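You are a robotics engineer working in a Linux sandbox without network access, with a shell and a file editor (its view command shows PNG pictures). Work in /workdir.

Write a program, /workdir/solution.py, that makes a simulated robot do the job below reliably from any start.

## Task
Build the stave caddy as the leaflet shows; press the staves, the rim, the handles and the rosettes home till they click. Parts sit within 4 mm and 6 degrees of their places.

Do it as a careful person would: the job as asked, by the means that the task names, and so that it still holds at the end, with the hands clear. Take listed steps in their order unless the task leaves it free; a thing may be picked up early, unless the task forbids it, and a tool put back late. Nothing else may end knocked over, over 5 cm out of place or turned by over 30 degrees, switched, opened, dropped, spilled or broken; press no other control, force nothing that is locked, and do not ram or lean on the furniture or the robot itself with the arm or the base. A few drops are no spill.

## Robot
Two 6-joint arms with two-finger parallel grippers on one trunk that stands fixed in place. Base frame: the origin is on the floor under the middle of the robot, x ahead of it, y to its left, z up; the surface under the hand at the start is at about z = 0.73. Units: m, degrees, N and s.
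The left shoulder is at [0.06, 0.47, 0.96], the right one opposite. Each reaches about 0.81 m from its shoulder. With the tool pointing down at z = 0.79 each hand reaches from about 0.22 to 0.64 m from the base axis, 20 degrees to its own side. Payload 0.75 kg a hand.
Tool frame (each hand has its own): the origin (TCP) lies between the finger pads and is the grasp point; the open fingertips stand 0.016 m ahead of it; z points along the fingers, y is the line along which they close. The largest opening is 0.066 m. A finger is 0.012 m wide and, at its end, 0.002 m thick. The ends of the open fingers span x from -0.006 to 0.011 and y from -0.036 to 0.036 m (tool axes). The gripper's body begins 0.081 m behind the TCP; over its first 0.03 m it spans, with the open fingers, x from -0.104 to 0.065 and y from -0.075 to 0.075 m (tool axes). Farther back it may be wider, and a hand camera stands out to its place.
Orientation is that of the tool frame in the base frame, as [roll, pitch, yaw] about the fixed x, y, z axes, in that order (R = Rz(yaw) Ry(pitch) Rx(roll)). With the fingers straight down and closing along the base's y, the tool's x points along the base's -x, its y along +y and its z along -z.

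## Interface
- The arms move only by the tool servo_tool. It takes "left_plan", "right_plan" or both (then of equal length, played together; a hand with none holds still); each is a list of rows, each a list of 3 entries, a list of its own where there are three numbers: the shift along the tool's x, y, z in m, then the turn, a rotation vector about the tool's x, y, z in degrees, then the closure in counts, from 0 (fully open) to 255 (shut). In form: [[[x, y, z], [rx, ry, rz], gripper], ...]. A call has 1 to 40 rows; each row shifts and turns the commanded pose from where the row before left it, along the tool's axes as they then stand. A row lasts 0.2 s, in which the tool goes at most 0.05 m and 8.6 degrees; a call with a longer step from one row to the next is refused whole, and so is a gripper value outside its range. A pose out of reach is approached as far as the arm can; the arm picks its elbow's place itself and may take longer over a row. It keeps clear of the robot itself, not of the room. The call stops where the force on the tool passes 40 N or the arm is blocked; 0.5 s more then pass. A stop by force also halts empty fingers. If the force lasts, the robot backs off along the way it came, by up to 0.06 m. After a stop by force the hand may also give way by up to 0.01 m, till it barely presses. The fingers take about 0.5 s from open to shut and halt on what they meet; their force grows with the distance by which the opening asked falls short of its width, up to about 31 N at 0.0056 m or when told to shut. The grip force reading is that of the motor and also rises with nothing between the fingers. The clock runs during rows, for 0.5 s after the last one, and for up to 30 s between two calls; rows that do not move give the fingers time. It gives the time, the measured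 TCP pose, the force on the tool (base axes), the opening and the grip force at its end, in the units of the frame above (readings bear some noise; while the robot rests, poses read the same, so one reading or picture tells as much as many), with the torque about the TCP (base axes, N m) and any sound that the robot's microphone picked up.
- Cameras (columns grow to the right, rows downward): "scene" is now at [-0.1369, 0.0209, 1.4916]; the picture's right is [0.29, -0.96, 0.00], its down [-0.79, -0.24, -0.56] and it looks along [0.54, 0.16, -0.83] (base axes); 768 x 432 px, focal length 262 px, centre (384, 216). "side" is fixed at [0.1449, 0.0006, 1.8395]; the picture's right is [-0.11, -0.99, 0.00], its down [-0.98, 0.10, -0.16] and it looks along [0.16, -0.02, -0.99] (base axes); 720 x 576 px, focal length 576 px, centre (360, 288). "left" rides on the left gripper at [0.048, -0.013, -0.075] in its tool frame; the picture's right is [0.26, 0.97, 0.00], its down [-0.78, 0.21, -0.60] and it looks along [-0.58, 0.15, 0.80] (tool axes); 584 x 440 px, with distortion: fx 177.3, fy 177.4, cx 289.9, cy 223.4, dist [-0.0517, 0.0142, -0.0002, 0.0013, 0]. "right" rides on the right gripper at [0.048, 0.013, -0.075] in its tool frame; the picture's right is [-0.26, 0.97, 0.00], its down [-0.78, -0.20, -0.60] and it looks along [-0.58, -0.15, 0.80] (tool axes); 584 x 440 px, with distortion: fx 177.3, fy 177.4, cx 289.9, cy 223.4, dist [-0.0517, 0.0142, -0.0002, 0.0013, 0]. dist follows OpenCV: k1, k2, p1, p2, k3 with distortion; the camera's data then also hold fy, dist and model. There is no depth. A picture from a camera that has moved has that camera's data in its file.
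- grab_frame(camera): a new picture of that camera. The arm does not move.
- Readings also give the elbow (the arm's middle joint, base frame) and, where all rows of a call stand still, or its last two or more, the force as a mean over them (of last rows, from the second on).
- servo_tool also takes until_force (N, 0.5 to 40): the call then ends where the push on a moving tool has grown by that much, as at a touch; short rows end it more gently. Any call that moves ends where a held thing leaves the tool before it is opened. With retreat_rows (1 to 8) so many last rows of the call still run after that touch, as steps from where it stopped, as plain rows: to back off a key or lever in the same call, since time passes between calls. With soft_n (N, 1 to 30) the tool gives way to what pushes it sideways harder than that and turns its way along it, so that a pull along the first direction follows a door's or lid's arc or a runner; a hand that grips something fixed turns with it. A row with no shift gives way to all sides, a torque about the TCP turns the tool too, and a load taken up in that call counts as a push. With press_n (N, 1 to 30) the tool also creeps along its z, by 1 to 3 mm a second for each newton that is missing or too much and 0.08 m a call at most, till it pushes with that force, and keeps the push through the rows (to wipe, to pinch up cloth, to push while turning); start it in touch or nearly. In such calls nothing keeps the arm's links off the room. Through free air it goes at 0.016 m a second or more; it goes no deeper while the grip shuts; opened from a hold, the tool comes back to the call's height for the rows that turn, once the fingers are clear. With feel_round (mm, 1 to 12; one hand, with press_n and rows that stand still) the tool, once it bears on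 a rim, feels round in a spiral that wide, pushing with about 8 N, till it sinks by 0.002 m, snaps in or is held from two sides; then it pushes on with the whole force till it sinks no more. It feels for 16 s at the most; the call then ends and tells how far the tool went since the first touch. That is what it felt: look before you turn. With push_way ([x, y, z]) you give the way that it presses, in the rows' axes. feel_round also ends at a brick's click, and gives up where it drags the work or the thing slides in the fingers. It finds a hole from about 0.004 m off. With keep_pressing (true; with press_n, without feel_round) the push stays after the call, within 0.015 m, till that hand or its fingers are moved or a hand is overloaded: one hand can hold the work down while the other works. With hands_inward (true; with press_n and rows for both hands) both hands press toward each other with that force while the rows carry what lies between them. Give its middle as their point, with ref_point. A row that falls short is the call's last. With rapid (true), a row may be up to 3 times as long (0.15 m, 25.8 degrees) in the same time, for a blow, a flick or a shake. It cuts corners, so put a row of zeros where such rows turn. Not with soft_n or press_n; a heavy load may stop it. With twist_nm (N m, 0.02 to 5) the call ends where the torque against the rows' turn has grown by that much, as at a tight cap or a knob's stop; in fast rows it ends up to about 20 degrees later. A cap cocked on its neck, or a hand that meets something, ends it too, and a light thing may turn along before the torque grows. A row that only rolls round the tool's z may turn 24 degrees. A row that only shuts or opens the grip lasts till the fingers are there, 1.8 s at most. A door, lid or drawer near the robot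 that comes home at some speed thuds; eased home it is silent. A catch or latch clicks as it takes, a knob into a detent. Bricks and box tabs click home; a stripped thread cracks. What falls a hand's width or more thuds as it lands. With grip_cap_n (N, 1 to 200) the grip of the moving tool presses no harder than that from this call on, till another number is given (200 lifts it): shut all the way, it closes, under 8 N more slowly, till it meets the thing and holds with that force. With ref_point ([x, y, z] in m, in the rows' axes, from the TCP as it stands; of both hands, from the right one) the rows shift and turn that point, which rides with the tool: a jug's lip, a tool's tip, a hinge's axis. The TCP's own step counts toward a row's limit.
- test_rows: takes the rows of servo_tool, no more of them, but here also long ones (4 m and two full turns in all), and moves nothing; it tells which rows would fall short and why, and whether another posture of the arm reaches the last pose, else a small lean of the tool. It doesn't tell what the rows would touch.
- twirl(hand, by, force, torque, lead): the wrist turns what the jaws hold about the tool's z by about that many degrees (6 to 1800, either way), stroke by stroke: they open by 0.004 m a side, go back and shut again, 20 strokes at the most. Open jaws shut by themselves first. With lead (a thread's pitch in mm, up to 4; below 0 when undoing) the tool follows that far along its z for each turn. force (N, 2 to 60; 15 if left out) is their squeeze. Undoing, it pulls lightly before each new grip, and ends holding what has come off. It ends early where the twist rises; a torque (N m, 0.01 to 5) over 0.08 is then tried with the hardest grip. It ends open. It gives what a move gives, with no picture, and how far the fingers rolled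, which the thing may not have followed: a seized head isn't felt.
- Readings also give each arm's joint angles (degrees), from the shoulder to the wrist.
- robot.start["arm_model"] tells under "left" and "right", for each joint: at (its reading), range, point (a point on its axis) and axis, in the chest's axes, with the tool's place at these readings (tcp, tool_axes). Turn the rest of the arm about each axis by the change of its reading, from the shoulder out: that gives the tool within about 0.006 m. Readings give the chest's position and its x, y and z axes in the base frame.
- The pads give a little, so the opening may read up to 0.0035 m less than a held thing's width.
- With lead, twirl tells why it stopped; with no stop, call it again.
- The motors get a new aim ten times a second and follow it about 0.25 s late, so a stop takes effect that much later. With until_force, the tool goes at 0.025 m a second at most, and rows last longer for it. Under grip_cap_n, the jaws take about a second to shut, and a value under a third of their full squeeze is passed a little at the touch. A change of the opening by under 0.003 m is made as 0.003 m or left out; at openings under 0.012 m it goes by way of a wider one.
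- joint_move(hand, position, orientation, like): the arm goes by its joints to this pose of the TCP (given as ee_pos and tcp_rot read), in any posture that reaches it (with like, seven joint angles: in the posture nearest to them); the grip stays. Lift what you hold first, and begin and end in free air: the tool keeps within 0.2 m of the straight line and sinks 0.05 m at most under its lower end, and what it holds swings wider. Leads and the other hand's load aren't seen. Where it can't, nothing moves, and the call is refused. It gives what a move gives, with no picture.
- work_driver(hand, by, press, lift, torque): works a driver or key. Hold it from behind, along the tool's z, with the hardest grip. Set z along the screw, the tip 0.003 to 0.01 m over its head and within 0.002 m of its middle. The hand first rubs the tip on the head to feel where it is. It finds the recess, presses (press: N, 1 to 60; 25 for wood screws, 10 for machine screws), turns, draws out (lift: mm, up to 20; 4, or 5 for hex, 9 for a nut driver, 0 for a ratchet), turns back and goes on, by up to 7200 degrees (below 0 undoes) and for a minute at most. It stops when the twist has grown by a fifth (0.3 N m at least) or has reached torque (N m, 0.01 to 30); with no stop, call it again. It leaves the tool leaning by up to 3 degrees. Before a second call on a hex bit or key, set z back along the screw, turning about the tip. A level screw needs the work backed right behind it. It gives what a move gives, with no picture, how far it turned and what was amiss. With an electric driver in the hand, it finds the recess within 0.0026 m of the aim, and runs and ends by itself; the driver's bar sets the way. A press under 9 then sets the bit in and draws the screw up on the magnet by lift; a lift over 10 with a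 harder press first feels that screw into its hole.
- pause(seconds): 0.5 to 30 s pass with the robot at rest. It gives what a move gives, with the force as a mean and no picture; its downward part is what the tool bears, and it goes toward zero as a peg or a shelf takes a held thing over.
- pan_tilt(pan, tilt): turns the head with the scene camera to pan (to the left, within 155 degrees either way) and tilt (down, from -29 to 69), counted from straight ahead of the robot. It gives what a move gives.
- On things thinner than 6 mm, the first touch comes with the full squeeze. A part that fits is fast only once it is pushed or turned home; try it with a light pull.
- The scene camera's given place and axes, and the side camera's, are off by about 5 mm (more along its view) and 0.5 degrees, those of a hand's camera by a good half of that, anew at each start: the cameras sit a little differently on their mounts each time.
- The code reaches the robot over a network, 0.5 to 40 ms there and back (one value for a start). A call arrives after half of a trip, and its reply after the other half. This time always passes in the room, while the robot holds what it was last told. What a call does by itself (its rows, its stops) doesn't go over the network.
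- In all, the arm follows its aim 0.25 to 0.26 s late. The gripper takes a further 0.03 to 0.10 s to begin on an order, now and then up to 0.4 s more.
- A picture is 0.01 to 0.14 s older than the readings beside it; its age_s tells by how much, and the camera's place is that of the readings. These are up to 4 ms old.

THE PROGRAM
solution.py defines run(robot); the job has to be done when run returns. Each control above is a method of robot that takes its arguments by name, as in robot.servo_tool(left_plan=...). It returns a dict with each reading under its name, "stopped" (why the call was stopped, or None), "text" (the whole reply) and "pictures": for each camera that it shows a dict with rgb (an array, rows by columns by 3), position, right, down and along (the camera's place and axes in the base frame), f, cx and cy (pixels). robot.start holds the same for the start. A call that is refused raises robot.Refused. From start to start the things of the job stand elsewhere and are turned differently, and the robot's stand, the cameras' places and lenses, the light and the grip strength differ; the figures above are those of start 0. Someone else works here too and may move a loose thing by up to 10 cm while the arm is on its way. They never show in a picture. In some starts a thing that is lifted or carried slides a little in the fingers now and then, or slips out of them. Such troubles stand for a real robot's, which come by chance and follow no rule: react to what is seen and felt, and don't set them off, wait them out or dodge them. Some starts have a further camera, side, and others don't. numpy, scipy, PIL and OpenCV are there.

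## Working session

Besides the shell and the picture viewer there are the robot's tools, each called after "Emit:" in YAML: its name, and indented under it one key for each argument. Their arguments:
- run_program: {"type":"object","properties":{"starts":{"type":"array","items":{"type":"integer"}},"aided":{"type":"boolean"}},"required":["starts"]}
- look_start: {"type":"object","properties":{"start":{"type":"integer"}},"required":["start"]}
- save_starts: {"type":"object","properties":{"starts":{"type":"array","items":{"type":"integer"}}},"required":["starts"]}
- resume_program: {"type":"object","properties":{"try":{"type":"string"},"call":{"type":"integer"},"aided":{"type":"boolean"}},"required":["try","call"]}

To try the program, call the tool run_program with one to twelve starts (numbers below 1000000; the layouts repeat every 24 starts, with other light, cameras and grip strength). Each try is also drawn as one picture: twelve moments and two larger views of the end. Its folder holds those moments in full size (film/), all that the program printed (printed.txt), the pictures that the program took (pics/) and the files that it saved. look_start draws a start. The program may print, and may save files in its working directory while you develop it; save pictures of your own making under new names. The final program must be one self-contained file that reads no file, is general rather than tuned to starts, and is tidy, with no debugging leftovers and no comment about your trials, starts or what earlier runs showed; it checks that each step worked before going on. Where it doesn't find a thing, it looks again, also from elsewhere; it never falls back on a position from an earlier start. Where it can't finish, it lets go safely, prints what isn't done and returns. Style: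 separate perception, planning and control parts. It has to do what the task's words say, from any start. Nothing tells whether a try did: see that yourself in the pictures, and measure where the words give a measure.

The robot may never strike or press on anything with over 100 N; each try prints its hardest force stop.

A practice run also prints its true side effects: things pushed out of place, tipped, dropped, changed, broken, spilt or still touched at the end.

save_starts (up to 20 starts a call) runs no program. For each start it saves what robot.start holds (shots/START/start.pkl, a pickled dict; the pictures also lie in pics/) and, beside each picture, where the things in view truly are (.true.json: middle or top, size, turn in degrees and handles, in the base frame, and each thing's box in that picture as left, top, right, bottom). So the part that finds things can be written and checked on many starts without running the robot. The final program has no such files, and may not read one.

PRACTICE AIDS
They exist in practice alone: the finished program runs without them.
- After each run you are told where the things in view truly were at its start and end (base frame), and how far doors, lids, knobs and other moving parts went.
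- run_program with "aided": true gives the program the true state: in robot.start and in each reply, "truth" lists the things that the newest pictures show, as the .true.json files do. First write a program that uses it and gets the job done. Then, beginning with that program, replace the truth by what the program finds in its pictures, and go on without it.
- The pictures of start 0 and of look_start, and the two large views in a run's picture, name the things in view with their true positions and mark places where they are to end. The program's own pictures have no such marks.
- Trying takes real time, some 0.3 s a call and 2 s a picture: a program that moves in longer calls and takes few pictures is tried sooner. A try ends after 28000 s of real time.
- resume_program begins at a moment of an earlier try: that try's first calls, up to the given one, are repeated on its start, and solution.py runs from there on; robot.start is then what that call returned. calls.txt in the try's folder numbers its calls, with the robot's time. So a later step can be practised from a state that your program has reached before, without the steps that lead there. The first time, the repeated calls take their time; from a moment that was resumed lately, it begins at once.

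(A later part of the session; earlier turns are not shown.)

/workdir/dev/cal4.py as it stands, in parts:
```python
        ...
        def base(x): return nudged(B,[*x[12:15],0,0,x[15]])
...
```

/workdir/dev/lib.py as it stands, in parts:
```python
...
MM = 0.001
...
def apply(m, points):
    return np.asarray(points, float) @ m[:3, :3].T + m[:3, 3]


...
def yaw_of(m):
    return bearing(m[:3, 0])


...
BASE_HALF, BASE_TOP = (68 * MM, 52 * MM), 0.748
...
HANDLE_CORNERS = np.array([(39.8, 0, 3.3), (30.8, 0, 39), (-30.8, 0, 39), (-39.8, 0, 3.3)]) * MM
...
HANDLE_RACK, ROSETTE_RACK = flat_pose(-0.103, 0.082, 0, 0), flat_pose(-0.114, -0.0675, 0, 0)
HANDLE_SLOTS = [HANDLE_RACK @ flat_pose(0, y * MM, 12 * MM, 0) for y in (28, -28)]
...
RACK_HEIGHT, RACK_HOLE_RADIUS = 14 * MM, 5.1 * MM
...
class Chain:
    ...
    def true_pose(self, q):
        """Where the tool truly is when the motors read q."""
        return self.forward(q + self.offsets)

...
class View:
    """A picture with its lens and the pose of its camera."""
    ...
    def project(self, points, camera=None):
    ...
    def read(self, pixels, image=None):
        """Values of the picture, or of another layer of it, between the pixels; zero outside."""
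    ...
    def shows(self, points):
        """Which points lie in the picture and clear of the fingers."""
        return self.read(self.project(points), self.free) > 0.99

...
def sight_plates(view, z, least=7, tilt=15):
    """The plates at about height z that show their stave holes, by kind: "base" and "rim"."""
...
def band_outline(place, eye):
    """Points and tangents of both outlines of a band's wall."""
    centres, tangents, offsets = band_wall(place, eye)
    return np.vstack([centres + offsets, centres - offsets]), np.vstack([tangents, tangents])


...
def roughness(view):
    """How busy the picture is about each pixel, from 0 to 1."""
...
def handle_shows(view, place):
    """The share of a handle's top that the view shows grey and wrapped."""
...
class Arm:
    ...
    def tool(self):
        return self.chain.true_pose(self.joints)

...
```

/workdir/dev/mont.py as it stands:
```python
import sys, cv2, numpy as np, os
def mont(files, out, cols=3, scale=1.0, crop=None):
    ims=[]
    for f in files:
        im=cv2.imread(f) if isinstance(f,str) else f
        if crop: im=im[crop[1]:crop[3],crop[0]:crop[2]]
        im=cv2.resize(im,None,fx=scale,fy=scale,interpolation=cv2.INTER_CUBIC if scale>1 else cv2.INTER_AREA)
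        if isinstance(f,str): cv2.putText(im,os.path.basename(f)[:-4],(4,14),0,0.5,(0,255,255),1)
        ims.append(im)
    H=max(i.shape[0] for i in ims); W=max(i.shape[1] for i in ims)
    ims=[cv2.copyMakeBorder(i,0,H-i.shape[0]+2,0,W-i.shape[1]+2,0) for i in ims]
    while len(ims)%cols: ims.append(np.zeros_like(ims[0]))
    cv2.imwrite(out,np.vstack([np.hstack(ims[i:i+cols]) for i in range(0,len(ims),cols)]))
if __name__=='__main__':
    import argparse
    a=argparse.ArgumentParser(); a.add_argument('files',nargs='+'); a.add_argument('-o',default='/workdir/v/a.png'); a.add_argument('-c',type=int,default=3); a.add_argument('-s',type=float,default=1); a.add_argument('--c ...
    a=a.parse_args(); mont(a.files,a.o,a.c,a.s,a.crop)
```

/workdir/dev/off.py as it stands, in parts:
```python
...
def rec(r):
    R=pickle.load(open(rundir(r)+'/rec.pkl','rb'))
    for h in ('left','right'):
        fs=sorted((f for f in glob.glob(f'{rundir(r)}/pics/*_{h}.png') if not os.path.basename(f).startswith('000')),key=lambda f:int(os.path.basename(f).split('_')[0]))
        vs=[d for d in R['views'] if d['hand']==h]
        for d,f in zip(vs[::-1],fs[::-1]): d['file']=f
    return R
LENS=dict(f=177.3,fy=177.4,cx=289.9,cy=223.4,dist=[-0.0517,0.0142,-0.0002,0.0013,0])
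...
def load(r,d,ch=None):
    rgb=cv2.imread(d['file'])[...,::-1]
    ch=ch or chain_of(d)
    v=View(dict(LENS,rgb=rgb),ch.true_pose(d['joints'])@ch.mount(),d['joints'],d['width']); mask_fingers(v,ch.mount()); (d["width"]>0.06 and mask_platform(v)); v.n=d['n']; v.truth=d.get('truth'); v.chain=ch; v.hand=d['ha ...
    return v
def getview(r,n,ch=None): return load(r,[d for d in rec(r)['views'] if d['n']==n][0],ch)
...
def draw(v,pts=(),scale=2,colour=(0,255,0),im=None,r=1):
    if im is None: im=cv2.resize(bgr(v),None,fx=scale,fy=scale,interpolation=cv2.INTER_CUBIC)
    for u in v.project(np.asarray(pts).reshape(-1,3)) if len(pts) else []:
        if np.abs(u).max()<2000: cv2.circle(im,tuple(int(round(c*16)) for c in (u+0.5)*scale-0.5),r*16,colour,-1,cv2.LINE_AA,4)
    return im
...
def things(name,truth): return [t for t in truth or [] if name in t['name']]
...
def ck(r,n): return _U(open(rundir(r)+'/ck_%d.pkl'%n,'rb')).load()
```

View /workdir/v/a.png

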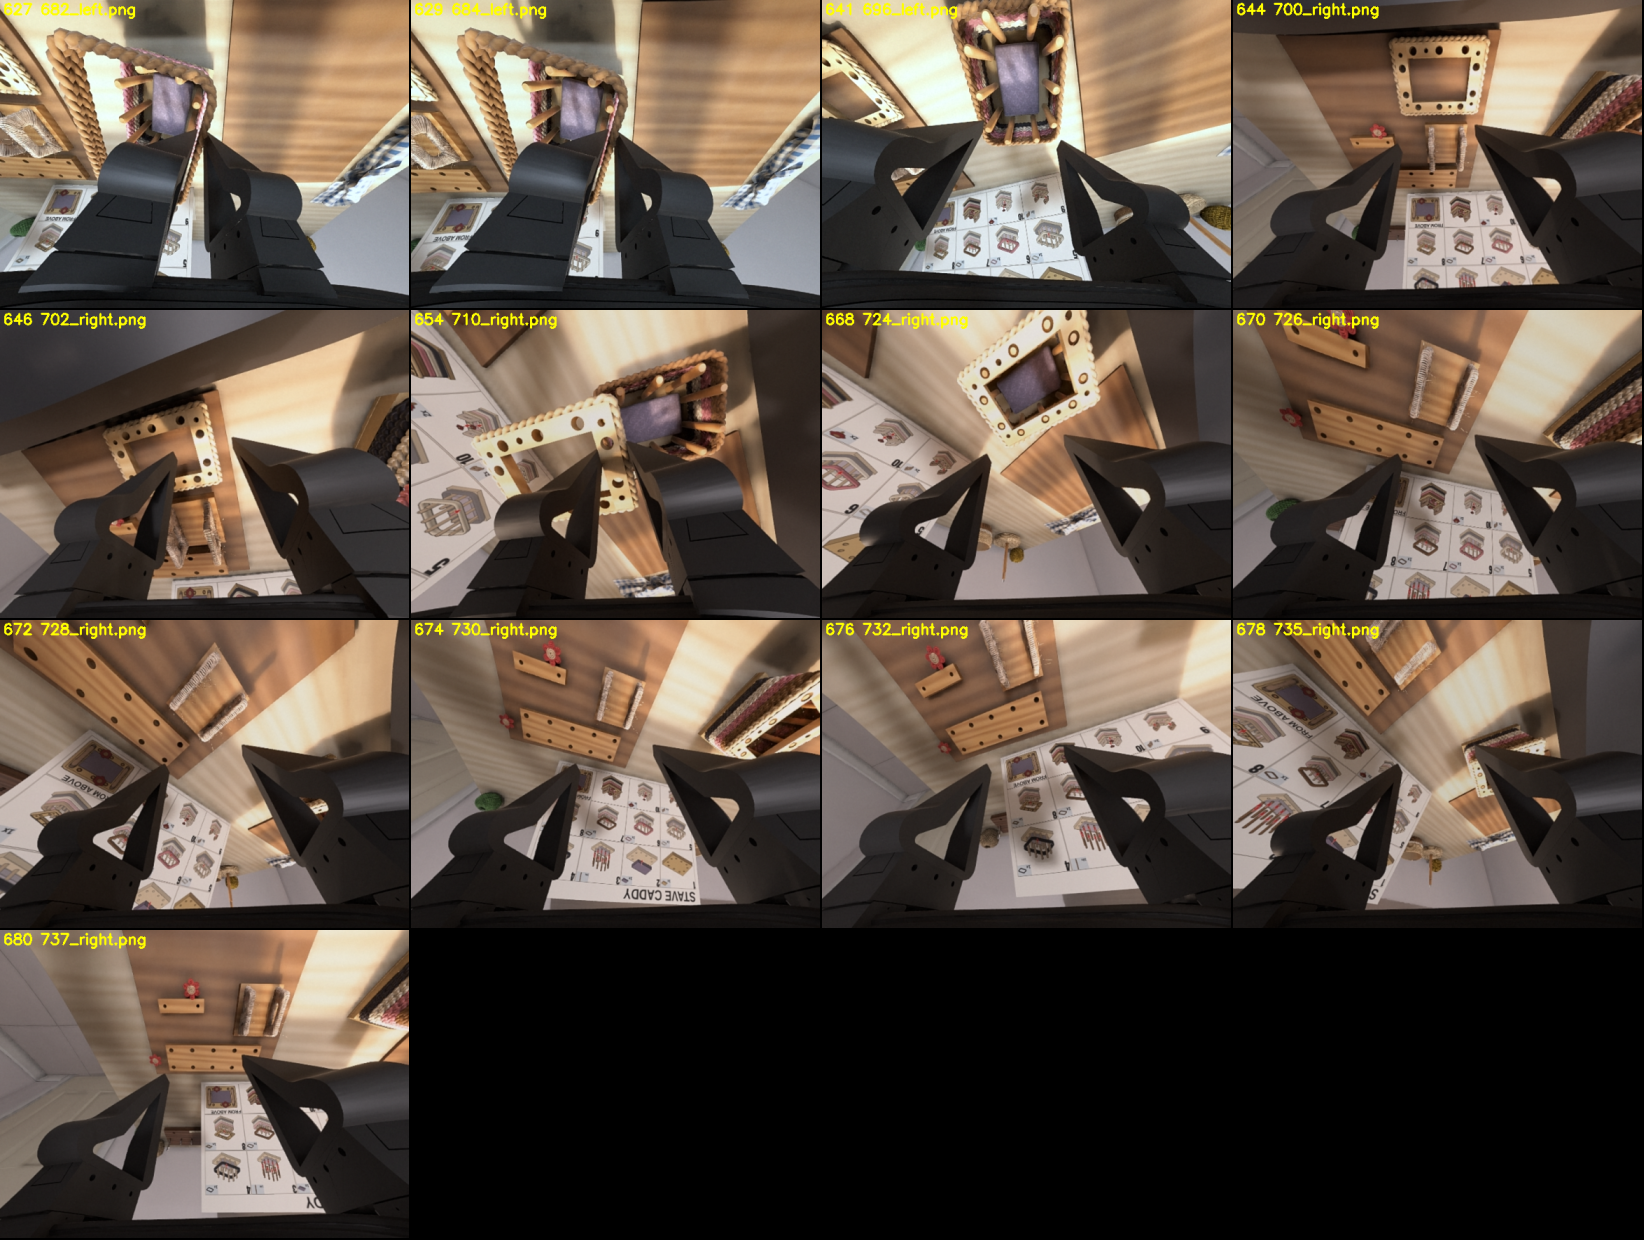

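```bash
cd /workdir/dev; cat > /tmp/h.py <<'E'
from off import *
import re
rows=[]
for f in sorted(glob.glob('/workdir/runs/0[7-9]*/log.txt')):
    r=os.path.dirname(f); L=open(f).read()
    m=re.search(r'\[(\d+)\] checkpoint rim',L) or list(re.finditer(r'\[(\d+)\] checkpoint band',L))[-1:] and list(re.finditer(r'\[(\d+)\] checkpoint band',L))[-1]
    ns=re.findall(r'\[(\d+)\] handle\? (\S+)',L)
    if not m or not ns or not os.path.exists(r+'/rec.pkl'): continue
    try: job=ck(r,int(m[1]))
    except Exception as e: print(r,e); continue
    hk=[int(x) for x in re.findall(r'\[(\d+)\] checkpoint handle',L)]
    for n in sorted({int(n) for n,_ in ns})[:6]:
        try: v=getview(r,n)
        except Exception as e: continue
        v.rgb=np.minimum(v.rgb*getattr(job.right,'gains',1),255)
        rows.append((r,n,v.rgb.astype(np.uint8),v.camera,v.free.astype(np.uint8),job.places['rack'],sum(n>k for k in hk)))
pickle.dump(rows,open('/tmp/hrows.pkl','wb')); print(len(rows))
E
time ./py /tmp/h.py; sed -n '/^def roughness/,/^def /p;/^def colour_gains/,/^def /p' src/*.py; grep gains ../runs/098*/log.txt | cut -c9-90
```

```text
93
def colour_gains(sightings):
    """The gains that take the cast of camera and light out of the bare base's wood, where that is not overexposed."""
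    face = np.array(list(itertools.product(range(-40, 41, 4), range(-26, 27, 4), [0]))) * MM
    tints = [BASE_COLOUR] * 50
    for sighting in sightings:
        view, points = sighting.view, apply(sighting.plate, face)
        colours = view.read(view.project(points))
        tints += list((colours / np.maximum(colours[:, 1:2], 1))[view.shows(points) & (colours.max(1) < 248)])
    return np.float32(np.clip(BASE_COLOUR / np.median(tints, 0), 0.88, 1.12))


# ======================================================================================
# Perception: outlines
# ======================================================================================

def edge_strength(view, points, tangents):
def roughness(view):
    """How busy the picture is about each pixel, from 0 to 1."""
    if "rough" not in view.cache:
        light = cv2.GaussianBlur(np.log(view.rgb + 25), (0, 0), 0.8)
        slope = np.hypot(cv2.Sobel(light, cv2.CV_32F, 1, 0), cv2.Sobel(light, cv2.CV_32F, 0, 1)).mean(2) / 8
        view.cache["rough"] = cv2.GaussianBlur(slope / (slope + 0.04), (0, 0), 1.0)
    return view.cache["rough"]


def band_guesses(view, middle, half, z):
098_start315/log.txt:[18] gains [0.99 1.   1.03]
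098_start315/log.txt:[35] gains [1.08 1.   0.98]
098_start324/log.txt:[18] gains [0.93 1.   1.11]
098_start324/log.txt:[35] gains [0.97 1.   1.08]
098_start325/log.txt:[18] gains [0.98 1.   0.95]
098_start325/log.txt:[35] gains [1.   1.   0.94]
098_start326/log.txt:[18] gains [1.01 1.   0.99]
098_start326/log.txt:[35] gains [1.11 1.   0.94]
098_start327/log.txt:[18] gains [1.08 1.   1.  ]
098_start327/log.txt:[35] gains [0.97 1.   1.04]
098_start328/log.txt:[18] gains [0.88 1.   1.1 ]
098_start328/log.txt:[35] gains [0.94 1.   1.07]
098_start329/log.txt:[18] gains [1.04 1.   1.  ]
098_start329/log.txt:[35] gains [1.12 1.   0.91]
098_start330/log.txt:[18] gains [0.97 1.   1.02]
098_start330/log.txt:[35] gains [0.96 1.   1.03]
098_start331/log.txt:[18] gains [0.89 1.   1.06]
098_start331/log.txt:[35] gains [0.92 1.   1.04]
098_start332/log.txt:[18] gains [0.96 1.   1.03]
098_start332/log.txt:[35] gains [0.99 1.   1.02]
098_start333/log.txt:[18] gains [0.98 1.   1.04]
098_start333/log.txt:[35] gains [0.96 1.   1.02]
098_start334/log.txt:[18] gains [1.   1.   0.98]
098_start334/log.txt:[35] gains [1.03 1.   0.96]
real	0m15.154s
user	0m13.757s
sys	0m1.344s
```

```bash
cd /workdir/dev; cat src/44_bands.py; sed -n '/^def plan_hooking/,/^def /p;/^def band_grips/,/^def /p;/^def about_wall/,/^def /p' src/60_plan.py; grep -n BAND src/05_kit.py
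```

```text
def ring_line(half_x, half_y, radius, step):
    """Points and tangents along a rectangle with rounded corners."""
    points, tangents = [], []
    for angle, (out, along) in zip((0, 90, 180, 270), itertools.cycle([(half_x, half_y), (half_y, half_x)])):
        straight = np.linspace(radius - along, along - radius, int(2 * along / step))
        points += [out * heading(angle) + s * heading(angle + 90) for s in straight]
        points.append((out - radius) * heading(angle) + (along - radius) * heading(angle + 90) + radius * heading(angle + 45))
        tangents += [heading(angle + 90)] * len(straight) + [heading(angle + 135)]
    return np.array(points), np.array(tangents)


BAND_LINE = ring_line(*BAND_HALF, BAND_CORNER, 3.5 * MM)


def band_wall(places, eye):
    """Middle points and tangents of a band's wall, and the offsets to its outline as seen from the eye."""
    axes, origins = np.swapaxes(places[..., :3, :3], -1, -2), places[..., None, :3, 3]
    centres, tangents, up = (BAND_LINE[0] + BAND_HEIGHT / 2 * UP) @ axes + origins, BAND_LINE[1] @ axes, axes[..., 2:, :]
    side = unit(np.cross(tangents, centres - eye))
    return centres, tangents, 3 * MM * side + 5.2 * MM * np.sign((side * up).sum(-1, keepdims=True)) * up


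def band_outline(place, eye):
    """Points and tangents of both outlines of a band's wall."""
    centres, tangents, offsets = band_wall(place, eye)
    return np.vstack([centres + offsets, centres - offsets]), np.vstack([tangents, tangents])


def band_relief(view, places):
    """How clearly the wall of a band at each of these poses stands out from both its sides (0 to 1)."""
    if "relief" not in view.cache:
        light = cv2.GaussianBlur(np.log(view.rgb + 25), (0, 0), 0.8)
        grey = light.mean(2, keepdims=True)
        view.cache["relief"] = np.dstack([0.6 * grey + 1.5 * (light - grey), 0.5 * roughness(view)]).astype(np.float32)
    centres, tangents, offsets = band_wall(places, view.eye)
    beyond = offsets + 3 * MM * unit(np.cross(tangents, np.cross(offsets, tangents)))
    pixels = view.project(np.array([centres + beyond, centres - beyond, centres + 0.55 * offsets, centres - 0.55 * offsets]))
    looks = view.read(pixels, view.cache["relief"])
    looks = ndimage.uniform_filter1d(looks, 3, axis=-2, mode="wrap")
    contrast = np.linalg.norm(looks[:2, None] - looks[2:], axis=-1).min((0, 1))
    shown = (view.read(pixels, view.free) > 0.99).all(0)
    return (shown * contrast / (contrast + 0.15)).sum(-1) / np.maximum(shown.sum(-1), 0.5 * shown.shape[-1])


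def roughness(view):
    """How busy the picture is about each pixel, from 0 to 1."""
    if "rough" not in view.cache:
        light = cv2.GaussianBlur(np.log(view.rgb + 25), (0, 0), 0.8)
        slope = np.hypot(cv2.Sobel(light, cv2.CV_32F, 1, 0), cv2.Sobel(light, cv2.CV_32F, 0, 1)).mean(2) / 8
        view.cache["rough"] = cv2.GaussianBlur(slope / (slope + 0.04), (0, 0), 1.0)
    return view.cache["rough"]


def band_guesses(view, middle, half, z):
    """Poses of rings that are as large as a band and rougher than what is about them."""
    chart = Chart(middle, half, z + 0.6 * BAND_HEIGHT, 2 * MM)
    shown = view.shows(chart.points)
    if not shown.any():
        return []
    layer = chart.of(view, roughness(view))
    layer = shown * (layer - np.median(layer[shown]))

    def paint(x, y):
        beyond = box_distance(x, y, *BAND_HALF, BAND_CORNER)
        wall, inside, outside = np.abs(beyond) < 4 * MM, np.abs(beyond + 20 * MM) < 6 * MM, np.abs(beyond - 16 * MM) < 4 * MM
        return wall / wall.sum() - 0.7 * inside / inside.sum() - 0.3 * outside / outside.sum()

    found = chart.matches(layer, paint, 0.1, np.arange(0, 180, 4), 6, 0.06)
    return [flat_pose(x, y, z, yaw) for x, y, yaw, score in found if score > 0.16]


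def fit_band(views, place):
    """The pose of a band that lies flat, from a guess, and how well its outline and relief bear it out."""
    def relief(trials):
        places = np.array([moved(place, trial) for trial in trials])
        return np.mean([band_relief(view, places) for view in views], 0)

    start, best = climb(relief, np.zeros(3), (4, 4, 2.5), 3)
    change, marks = fit_outline(views, lambda c, eye: band_outline(moved(place, start + c), eye), (2, 2, 1.5), reaches=(3, 2, 1.5))
    return moved(place, start + change), (support(marks) + best) / 2


def band_contrast(view, places):
    """How clearly the colour changes across the outline of a band at each of these poses (0 to 1)."""
    if "hue" not in view.cache:
        light = cv2.GaussianBlur(np.log(view.rgb + 25), (0, 0), 1.0)
        view.cache["hue"] = 4 * light - 3.7 * light.mean(2, keepdims=True)
    centres, tangents, offsets = band_wall(places, view.eye)
    across = 1.5 * MM * unit(np.cross(tangents, np.cross(offsets, tangents)))
    pixels = view.project(centres + np.multiply.outer([1, -1], [offsets - across, offsets + across]))
    hues, shown = view.read(pixels, view.cache["hue"]), (view.read(pixels, view.free) > 0.99).all(1)
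    changes = ndimage.uniform_filter1d((hues[:, 0] - hues[:, 1]) * shown[..., None], 5, axis=-2, mode="wrap")
    contrast = np.linalg.norm(changes, axis=-1)
    return (contrast / (contrast + 0.15) * shown).sum((0, -1)) / np.maximum(shown.sum((0, -1)), 0.6 * shown.shape[-1])


def about_wall(roll):
    """The turn about the gripped wall, in a band's frame, that raises the opposite wall."""
    pivot = np.array([0, BAND_HALF[1], BAND_HEIGHT / 2])
    return pose(pivot, spin(0, -roll)) @ pose(-pivot)


def sight_held_band(views, tools, load):
    """The pose in the tool frame of a band that may have slid, swung or drooped in the fingers, and its contrast."""
    def slid(trial):
        return nudged(np.eye(4), (trial[0], 0, trial[1], 0, trial[2], 0)) @ load @ about_wall(-trial[3])

    def score(trials):
        loads = np.diag([1, 0.985, 1, 1]) @ np.array([slid(trial) for trial in trials])
        contrast = np.mean([band_contrast(view, tool @ loads) for view, tool in zip(views, tools)], 0)
        return contrast - 0.008 * (soften(trials / (5, 1.5, 2, 3), 1) ** 2).sum(1)

    trials = np.array(list(itertools.product(np.arange(-9.6, 9.7, 1.6), (-3, 0, 3, 6), range(-15, 16, 3), (0, 4, 8, 12))))
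    best, contrast = climb(score, trials[score(trials).argmax()], (1, 2, 2, 1.5))
    note("held band", best, contrast)
    return slid(best), contrast


def band_tint(view, places, colour):
    """The share of the visible top of a band, at each of these poses, that has this colour."""
    if colour not in view.cache:
        red, green, blue = np.moveaxis(cv2.GaussianBlur(view.rgb + 10, (0, 0), 1), -1, 0)
        brown = (red > 1.3 * blue) & (red * blue < 1.17 * green ** 2)
        colours = np.select([brown, red + blue - 2 * green > 21, green < 120], ["brown", "pink", "black"], "cream")
        view.cache[colour] = np.float32(colours == colour)
    pixels = view.project(band_wall(places, view.eye)[0] + 5.5 * MM * places[..., None, :3, 2])
    shown = view.read(pixels, view.free) > 0.99
    return (view.read(pixels, view.cache[colour]) * shown).sum(-1) / np.maximum(shown.sum(-1), 0.35 * shown.shape[-1])


def sight_placed_band(views, base, layer):
    """The pose of a band that has been let go over the staves, on its layer, caught by their tops or wedged between
    them; None if it is not there.
    """
    def poses(trials):
        middles = np.array([pose(trial[:3] * MM, spin(1, trial[4]) @ spin(0, trial[3])) for trial in trials])
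        return base @ middles @ pose(-BAND_HEIGHT / 2 * UP)

    def score(trials):
        return np.concatenate([np.mean([band_contrast(view, places) * band_tint(view, places, BANDS[layer]) for view in views], 0)
                               for places in np.array_split(poses(trials), len(trials) // 1000 + 1)])

    middle = (layer + 0.5) * BAND_HEIGHT / MM
    seated = np.array(list(itertools.product(range(-2, 3), range(-2, 3), middle + np.array([-2, 0, 2]), [0], [0])))
    caught = np.array(list(itertools.product(range(-9, 10, 3), range(-12, 13, 3), (88, 92, 96), range(-40, 41, 8),
                                             range(-21, 22, 7))), float)
    caught[:, 2] -= np.abs(np.sin(np.radians(caught[:, 3:]))) @ BAND_HALF[::-1] / MM
    caught = caught[caught[:, 2] > middle + 4]
    wedged = np.array(list(itertools.product(range(-4, 5, 2), (-21, -19, -17, 17, 19, 21), middle + np.array([0, 4]), (-5, 0, 5), [0])))
    scores = score(seated)
    askew = [climb(score, trials[score(trials).argmax()], (1.5, 1.5, 2, 3, 3), 4) for trials in (caught, wedged)]
    best, likeness = max((seated[scores.argmax()], scores.max() + 0.03), *askew, key=lambda fit: fit[1])
    note("band on", best, likeness, scores.max(), [a[1] for a in askew])
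    return poses([best])[0] if likeness > 0.45 else None


def find_bands(view, middle, half, z):
    """The poses of the bands that the view seems to show at height z, by colour."""
    found = {}
    for place, backing in sorted((fit_band([view], guess) for guess in band_guesses(view, middle, half, z)), key=lambda fit: -fit[1]):
        for colour in BANDS:
            if backing > 0.47 and band_tint(view, place, colour) > 0.6:
                found.setdefault(colour, place)
    return found
def band_grips(shifts):
    """Grips of a band's long wall that come between two staves and have its nearer end under the camera."""
    return [(grip_at(np.array([x + shift, 48, -1]) * MM, hand_down(yaw, lean), lowest_corner(lean) * [0.5, 0, 1]), abs(lean) / 100)
            for x, yaw in ((-18, 0), (18, 180)) for shift in shifts for lean in range(-32, 41, 8)]


def plan_hooking(chain, band, blocks, ends):
def plan_hooking(chain, band, blocks, ends):
    """best_transfer for a band, with reach left for rolling the hand about the gripped wall.

    A tilted band is taken by its higher long wall, and rather towards its lower end.
    """
    def plan(place):
        grips = [(grip, price - min(chain.margin(place @ about_wall(12) @ grip), 0) / 10 + 80 * place[2, 0] * grip[0, 3])
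                 for grip, price in band_grips((0, -4, 4) if tilt_of(band) > 4 else [0])]
        return best_transfer(chain, grips, 0.022, ([place], blocks, 0.1), ends)

    return max((plan(place) for place in either_way(band) if place[2, 1] > -0.15), key=lambda found: found[0])


def rim_grips():
35:BANDS = ["black", "cream", "pink", "brown"]
36:BAND_HALF, BAND_CORNER, BAND_WALL, BAND_HEIGHT = (64 * MM, 48 * MM), 12 * MM, 7 * MM, 18 * MM
37:BAND_BODY = frame(68, 52, 60, 44, 18)
```

```bash
cd /workdir/dev; cat > /tmp/h2.py <<'E'
from off import *
rows=pickle.load(open('/tmp/hrows.pkl','rb'))
for r,n,rgb,cam,free,rack,k in rows:
    v=View(dict(LENS,rgb=rgb),cam); v.free=free.astype(np.float32)
    mid=apply(rack@HANDLE_RACK,np.linspace((-0.04,0,0.012),(0.04,0,0.012),20)); mid=mid[v.shows(mid)]
    st=apply(rack,np.linspace((0,-0.1,RACK_HEIGHT),(0,0.1,RACK_HEIGHT),40)); st=st[v.shows(st)]
    f=lambda p: np.median((lambda c:c[:,2]/c[:,0])(v.read(v.project(p)))) if len(p) else np.nan
    out=[]
    for s in HANDLE_SLOTS:
        top=apply(rack@s,np.linspace(*HANDLE_CORNERS[1:3],24)); top=top[v.shows(top)]
        out.append('%.2f br%.2f ro%.2f'%(handle_shows(v,rack@s),f(top),np.median(v.read(v.project(top),roughness(v))) if len(top) else 0))
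    print(r[-12:],n,k,'mid %.2f rack %.2f'%(f(mid),f(st)),' | '.join(out))
E
./py /tmp/h2.py
```

```text
079_start120 662 0 mid 0.51 rack 0.44 0.83 br0.74 ro0.45 | 0.79 br0.75 ro0.50
079_start120 691 1 mid 0.49 rack 0.43 0.00 br0.49 ro0.30 | 0.96 br0.75 ro0.55
079_start121 698 0 mid 0.54 rack 0.48 0.92 br0.75 ro0.51 | 0.54 br0.76 ro0.41
079_start121 727 1 mid 0.52 rack 0.47 0.00 br0.51 ro0.31 | 0.92 br0.77 ro0.54
079_start122 565 0 mid 0.53 rack 0.47 0.96 br0.78 ro0.54 | 0.96 br0.79 ro0.50
079_start122 593 1 mid 0.53 rack 0.46 0.00 br0.54 ro0.55 | 0.96 br0.78 ro0.49
079_start123 767 0 mid 0.54 rack 0.50 0.92 br0.80 ro0.54 | 0.88 br0.81 ro0.46
079_start123 801 1 mid 0.54 rack 0.50 0.00 br0.56 ro0.54 | 0.83 br0.80 ro0.47
079_start124 647 0 mid 0.46 rack 0.43 0.88 br0.72 ro0.66 | 0.92 br0.73 ro0.53
079_start124 678 1 mid 0.46 rack 0.42 0.00 br0.47 ro0.39 | 1.00 br0.72 ro0.63
079_start125 511 0 mid 0.53 rack 0.48 0.96 br0.78 ro0.55 | 0.96 br0.79 ro0.54
079_start125 540 1 mid 0.53 rack 0.49 0.00 br0.56 ro0.67 | 0.88 br0.77 ro0.49
079_start126 647 0 mid 0.58 rack 0.54 0.83 br0.85 ro0.46 | 0.62 br0.85 ro0.42
079_start126 677 1 mid 0.58 rack 0.52 0.00 br0.57 ro0.39 | 0.67 br0.85 ro0.45
079_start127 604 0 mid 0.59 rack 0.57 0.79 br0.89 ro0.51 | 0.92 br0.87 ro0.47
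079_start127 649 1 mid 0.63 rack 0.56 0.04 br0.69 ro0.28 | 0.83 br0.86 ro0.49
079_start128 578 0 mid 0.53 rack 0.49 0.83 br0.75 ro0.52 | 0.62 br0.76 ro0.44
079_start128 622 1 mid 0.52 rack 0.49 0.00 br0.52 ro0.41 | 0.83 br0.76 ro0.46
079_start129 688 0 mid 0.53 rack 0.47 0.96 br0.78 ro0.56 | 0.83 br0.79 ro0.48
079_start129 719 1 mid 0.52 rack 0.49 0.00 br0.55 ro0.63 | 1.00 br0.78 ro0.61
079_start130 590 0 mid 0.56 rack 0.53 0.96 br0.80 ro0.51 | 0.88 br0.81 ro0.54
079_start130 616 1 mid 0.54 rack 0.49 0.00 br0.54 ro0.32 | 1.00 br0.81 ro0.52
079_start131 761 0 mid 0.57 rack 0.54 0.96 br0.83 ro0.52 | 0.75 br0.85 ro0.44
079_start131 793 1 mid 0.56 rack 0.52 0.00 br0.56 ro0.39 | 0.88 br0.86 ro0.53
087_start145 704 0 mid 0.50 rack 0.51 0.96 br0.71 ro0.57 | 0.62 br0.72 ro0.42
087_start145 730 1 mid 0.51 rack 0.45 0.00 br0.57 ro0.28 | 0.88 br0.72 ro0.54
087_start239 633 0 mid 0.54 rack 0.51 0.96 br0.76 ro0.68 | 1.00 br0.79 ro0.58
087_start239 664 1 mid 0.54 rack 0.50 0.00 br0.57 ro0.34 | 1.00 br0.75 ro0.64
087_start243 644 0 mid 0.54 rack 0.50 0.96 br0.83 ro0.56 | 0.88 br0.82 ro0.57
087_start243 675 1 mid 0.55 rack 0.50 0.00 br0.55 ro0.35 | 1.00 br0.82 ro0.56
087_start259 856 0 mid 0.55 rack 0.49 0.88 br0.80 ro0.51 | 0.71 br0.81 ro0.45
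087_start259 886 1 mid 0.53 rack 0.49 0.00 br0.53 ro0.30 | 0.71 br0.82 ro0.45
087_start264 546 0 mid 0.57 rack 0.49 0.92 br0.80 ro0.48 | 0.96 br0.82 ro0.50
087_start264 576 1 mid 0.57 rack 0.48 0.00 br0.60 ro0.29 | 1.00 br0.83 ro0.49
087_start276 583 0 mid 0.54 rack 0.49 0.83 br0.78 ro0.50 | 0.92 br0.78 ro0.45
087_start276 609 1 mid 0.53 rack 0.51 0.00 br0.56 ro0.68 | 0.67 br0.78 ro0.44
087_start280 713 0 mid 0.53 rack 0.52 1.00 br0.81 ro0.62 | 0.92 br0.82 ro0.51
087_start280 744 1 mid 0.51 rack 0.46 0.00 br0.53 ro0.33 | 0.88 br0.83 ro0.51
087_start299 740 0 mid 0.55 rack 0.49 0.79 br0.82 ro0.47 | 0.71 br0.83 ro0.45
087_start299 765 1 mid 0.55 rack 0.50 0.00 br0.55 ro0.40 | 0.75 br0.81 ro0.46
87_start5002 709 0 mid 0.56 rack 0.50 0.75 br0.80 ro0.50 | 0.71 br0.81 ro0.46
87_start5002 745 1 mid 0.52 rack 0.48 0.00 br0.52 ro0.35 | 0.88 br0.82 ro0.47
096_start215 513 0 mid 0.55 rack 0.51 0.96 br0.80 ro0.51 | 0.92 br0.80 ro0.49
096_start215 545 1 mid 0.56 rack 0.50 0.00 br0.57 ro0.29 | 1.00 br0.80 ro0.66
096_start217 746 0 mid 0.49 rack 0.45 1.00 br0.72 ro0.51 | 0.83 br0.73 ro0.46
096_start217 779 1 mid 0.49 rack 0.46 0.00 br0.49 ro0.45 | 0.88 br0.72 ro0.50
096_start223 592 0 mid 0.61 rack 0.52 0.92 br0.87 ro0.50 | 0.71 br0.88 ro0.49
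096_start223 626 1 mid 0.59 rack 0.53 0.00 br0.62 ro0.27 | 0.67 br0.88 ro0.44
096_start235 673 0 mid 0.54 rack 0.54 1.00 br0.80 ro0.55 | 1.00 br0.80 ro0.53
096_start235 699 1 mid 0.54 rack 0.54 0.00 br0.53 ro0.68 | 0.96 br0.79 ro0.51
096_start249 683 0 mid 0.55 rack 0.51 0.96 br0.78 ro0.62 | 0.71 br0.79 ro0.45
096_start249 716 1 mid 0.54 rack 0.53 0.00 br0.57 ro0.31 | 0.83 br0.78 ro0.52
096_start250 621 0 mid 0.57 rack 0.54 0.79 br0.84 ro0.43 | 0.42 br0.85 ro0.39
096_start250 656 1 mid 0.57 rack 0.52 0.00 br0.59 ro0.49 | 0.62 br0.84 ro0.46
096_start256 701 0 mid 0.60 rack 0.55 1.00 br0.86 ro0.52 | 0.92 br0.87 ro0.48
096_start256 744 1 mid 0.61 rack 0.53 0.04 br0.68 ro0.28 | 0.92 br0.87 ro0.49
096_start274 612 0 mid 0.55 rack 0.51 0.71 br0.76 ro0.45 | 0.71 br0.76 ro0.48
096_start274 637 1 mid 0.58 rack 0.48 0.00 br0.65 ro0.23 | 0.83 br0.79 ro0.46
096_start284 593 0 mid 0.58 rack 0.53 1.00 br0.84 ro0.58 | 0.88 br0.84 ro0.57
096_start284 625 1 mid 0.56 rack 0.53 0.00 br0.59 ro0.27 | 0.67 br0.84 ro0.49
096_start298 597 0 mid 0.50 rack 0.51 0.46 br0.78 ro0.40 | 0.42 br0.80 ro0.38
096_start298 599 0 mid 0.45 rack 0.42 0.58 br0.70 ro0.46 | 0.79 br0.73 ro0.45
096_start298 629 1 mid 0.51 rack 0.42 0.00 br0.54 ro0.54 | 0.50 br0.69 ro0.45
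096_start299 737 0 mid 0.57 rack 0.50 0.92 br0.81 ro0.52 | 0.62 br0.82 ro0.41
096_start299 764 1 mid 0.54 rack 0.50 0.00 br0.55 ro0.34 | 0.67 br0.82 ro0.45
096_start305 698 0 mid 0.55 rack 0.55 0.96 br0.85 ro0.52 | 1.00 br0.82 ro0.53
096_start305 728 1 mid 0.54 rack 0.51 0.00 br0.54 ro0.42 | 0.79 br0.82 ro0.47
098_start315 732 0 mid 0.54 rack 0.44 0.92 br0.75 ro0.55 | 0.71 br0.78 ro0.43
098_start315 759 1 mid 0.59 rack 0.46 0.00 br0.63 ro0.28 | 0.92 br0.80 ro0.52
098_start324 610 0 mid 0.52 rack 0.49 0.96 br0.86 ro0.48 | 0.83 br0.88 ro0.50
098_start324 639 1 mid 0.53 rack 0.49 0.00 br0.54 ro0.37 | 0.79 br0.87 ro0.51
098_start325 607 0 mid 0.49 rack 0.50 1.00 br0.76 ro0.56 | 0.96 br0.76 ro0.55
098_start325 636 1 mid 0.50 rack 0.48 0.00 br0.52 ro0.35 | 1.00 br0.76 ro0.55
098_start326 631 0 mid 0.54 rack 0.54 0.88 br0.82 ro0.50 | 0.42 br0.83 ro0.40
098_start326 657 1 mid 0.54 rack 0.50 0.00 br0.53 ro0.37 | 0.62 br0.82 ro0.48
098_start327 604 0 mid 0.58 rack 0.52 0.92 br0.84 ro0.52 | 0.79 br0.85 ro0.45
098_start327 650 1 mid 0.58 rack 0.53 0.00 br0.59 ro0.43 | 0.83 br0.83 ro0.50
098_start328 550 0 mid 0.56 rack 0.50 1.00 br0.81 ro0.59 | 0.96 br0.80 ro0.52
098_start328 580 1 mid 0.54 rack 0.48 0.00 br0.54 ro0.30 | 0.96 br0.81 ro0.52
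098_start329 670 0 mid 0.39 rack 0.36 0.08 br0.65 ro0.42 | 0.00 br0.63 ro0.50
098_start329 672 0 mid 0.40 rack 0.37 0.04 br0.63 ro0.44 | 0.00 br0.61 ro0.51
098_start329 674 0 mid 0.39 rack 0.37 0.08 br0.63 ro0.45 | 0.00 br0.60 ro0.51
098_start329 676 0 mid 0.43 rack 0.37 0.00 br0.64 ro0.37 | 0.00 br0.59 ro0.54
098_start329 678 0 mid 0.37 rack 0.38 0.04 br0.65 ro0.36 | 0.00 br0.62 ro0.45
098_start329 680 0 mid 0.39 rack 0.38 0.00 br0.60 ro0.67 | 0.00 br0.59 ro0.61
098_start330 557 0 mid 0.56 rack 0.51 1.00 br0.81 ro0.67 | 0.96 br0.82 ro0.57
098_start330 585 1 mid 0.56 rack 0.53 0.00 br0.59 ro0.57 | 1.00 br0.82 ro0.59
098_start331 676 0 mid 0.57 rack 0.52 0.92 br0.85 ro0.57 | 0.92 br0.83 ro0.54
098_start331 707 1 mid 0.57 rack 0.51 0.00 br0.56 ro0.40 | 1.00 br0.84 ro0.55
098_start333 552 0 mid 0.58 rack 0.53 1.00 br0.83 ro0.57 | 0.96 br0.85 ro0.53
098_start333 583 1 mid 0.56 rack 0.53 0.00 br0.57 ro0.34 | 0.96 br0.85 ro0.50
098_start334 570 0 mid 0.55 rack 0.50 1.00 br0.79 ro0.60 | 1.00 br0.80 ro0.53
098_start334 600 1 mid 0.53 rack 0.51 0.00 br0.54 ro0.35 | 0.96 br0.79 ro0.56
```

```bash
cd /workdir/dev; python - <<'E'
import glob,re,numpy as np
rows=[]
for f in sorted(glob.glob('/workdir/runs/0[7-9]*/log.txt')):
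    if int(f.split('/')[3][:3])<79: continue
    layer=0;held=[];stage=[];res=None
    for l in open(f):
        if 'checkpoint band' in l: layer+=1
        if 'band grip' in l or '] free ' in l: held=[];stage=[];res=None
        if 'rolled' in l: w=l.split()[-1]
        if 'held band' in l: held.append(l.split('held band')[1].strip())
        if '] stage' in l: stage.append(l.split('stage')[1].strip())
        if 'TRUTH' in l and 'lying' not in l and res is None and len(held)>=2:
            res=l.split()[3]; rows.append((res,layer,min(float(h.split()[-1]) for h in held)))
            if res=='False': print(f.split('/')[3],layer,held[-2:],stage[-1],l[l.index('[(') if '[(' in l else 0:].strip())
for k in range(4):
    c=np.array([r[2] for r in rows if r[1]==k and r[0]=='True']); print(k,len(c),np.percentile(c,[0,5,25,50,75]))
E
```

```text
087_start259 2 ['[-0.64  1.42  3.81  1.86] 0.728', '[-0.31  0.79  3.63  1.65] 0.53'] [ -0.14  -0.03 -13.88] [([0.353, -0.031, 0.815], -13.0, 26)]
098_start332 1 ['[0.75 0.98 0.67 4.  ] 0.573', '[ 1.    0.23  0.02 -0.69] 0.584'] [ -1.41  -0.98 -12.74] [([0.311, -0.007, 0.816], 156.0, 41)]
0 46 [0.684  0.744  0.7695 0.783  0.799 ]
1 45 [0.544  0.5674 0.615  0.644  0.661 ]
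2 45 [0.728  0.7396 0.758  0.771  0.779 ]
3 45 [0.701  0.7094 0.725  0.749  0.771 ]
```

```bash
cd /workdir/dev; cat > /tmp/g.py <<'E'
from off import *
import re
out={}
face = np.array(list(itertools.product(range(-40, 41, 4), range(-26, 27, 4), [0]))) * MM
for r in sorted({x[0] for x in pickle.load(open('/tmp/hrows.pkl','rb'))}|{'/workdir/runs/098_start332'}):
    R=rec(r)
    for h in ('left','right'):
        cols=[]
        for d in [d for d in R['views'] if d['hand']==h][:8]:
            v=load(r,d); s=sight_plates(v,BASE_TOP).get('base')
            if s:
                p=apply(s.plate,face); cols.append(v.read(v.project(p))[v.shows(p)])
        out[r,h]=np.vstack(cols) if cols else np.zeros((0,3))
pickle.dump(out,open('/tmp/basecols.pkl','wb'))
E
(time ./py /tmp/g.py) > /tmp/g.out 2>&1 &
cat > /tmp/b.py <<'E'
from off import *
r='098_start332'; job=ck(r,498); base=job.places['base']; arm=job.left
ims=[]
for n in (486,488):
    v=getview(r,n); tool=v.chain.true_pose(v.joints)
    ims.append(draw(v,band_outline(tool@arm.load,v.eye)[0],scale=2)[0:640,80:800])
print(base[:3,3],yaw_of(base),things('band',getview(r,498).truth),things('base',getview(r,498).truth))
mont(ims,'/workdir/v/a.png',2)
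E
./py /tmp/b.py
```

```text
[ 0.31 -0.02  0.75] 169.68095324390862 [{'name': 'plaited band', 'centre': [0.304, -0.026, 0.757], 'size': [0.135, 0.103, 0.018], 'yaw': 169.0, 'tilt': 0, 'foot_top_z': [0.748, 0.766]}, {'name': 'plaited band', 'centre': [0.311, -0.007, 0.816], 'size': [0.135, 0.103, 0.018], 'yaw': 156.0, 'tilt': 41, 'foot_top_z': [0.762, 0.87]}, {'name': 'plaited band', 'centre': [0.559, 0.272, 0.747], 'size': [0.135, 0.103, 0.018], 'yaw': 172.0, 'tilt': 0, 'foot_top_z': [0.738, 0.756]}, {'name': 'plaited band', 'centre': [0.369, 0.132, 0.747], 'size': [0.135, 0.103, 0.018], 'yaw': -91.0, 'tilt': 0, 'foot_top_z': [0.738, 0.756]}] [{'name': 'drilled caddy base', 'centre': [0.303, -0.026, 0.739], 'size': [0.136, 0.104, 0.018], 'yaw': -11.0, 'tilt': 0, 'foot_top_z': [0.73, 0.748]}]
```

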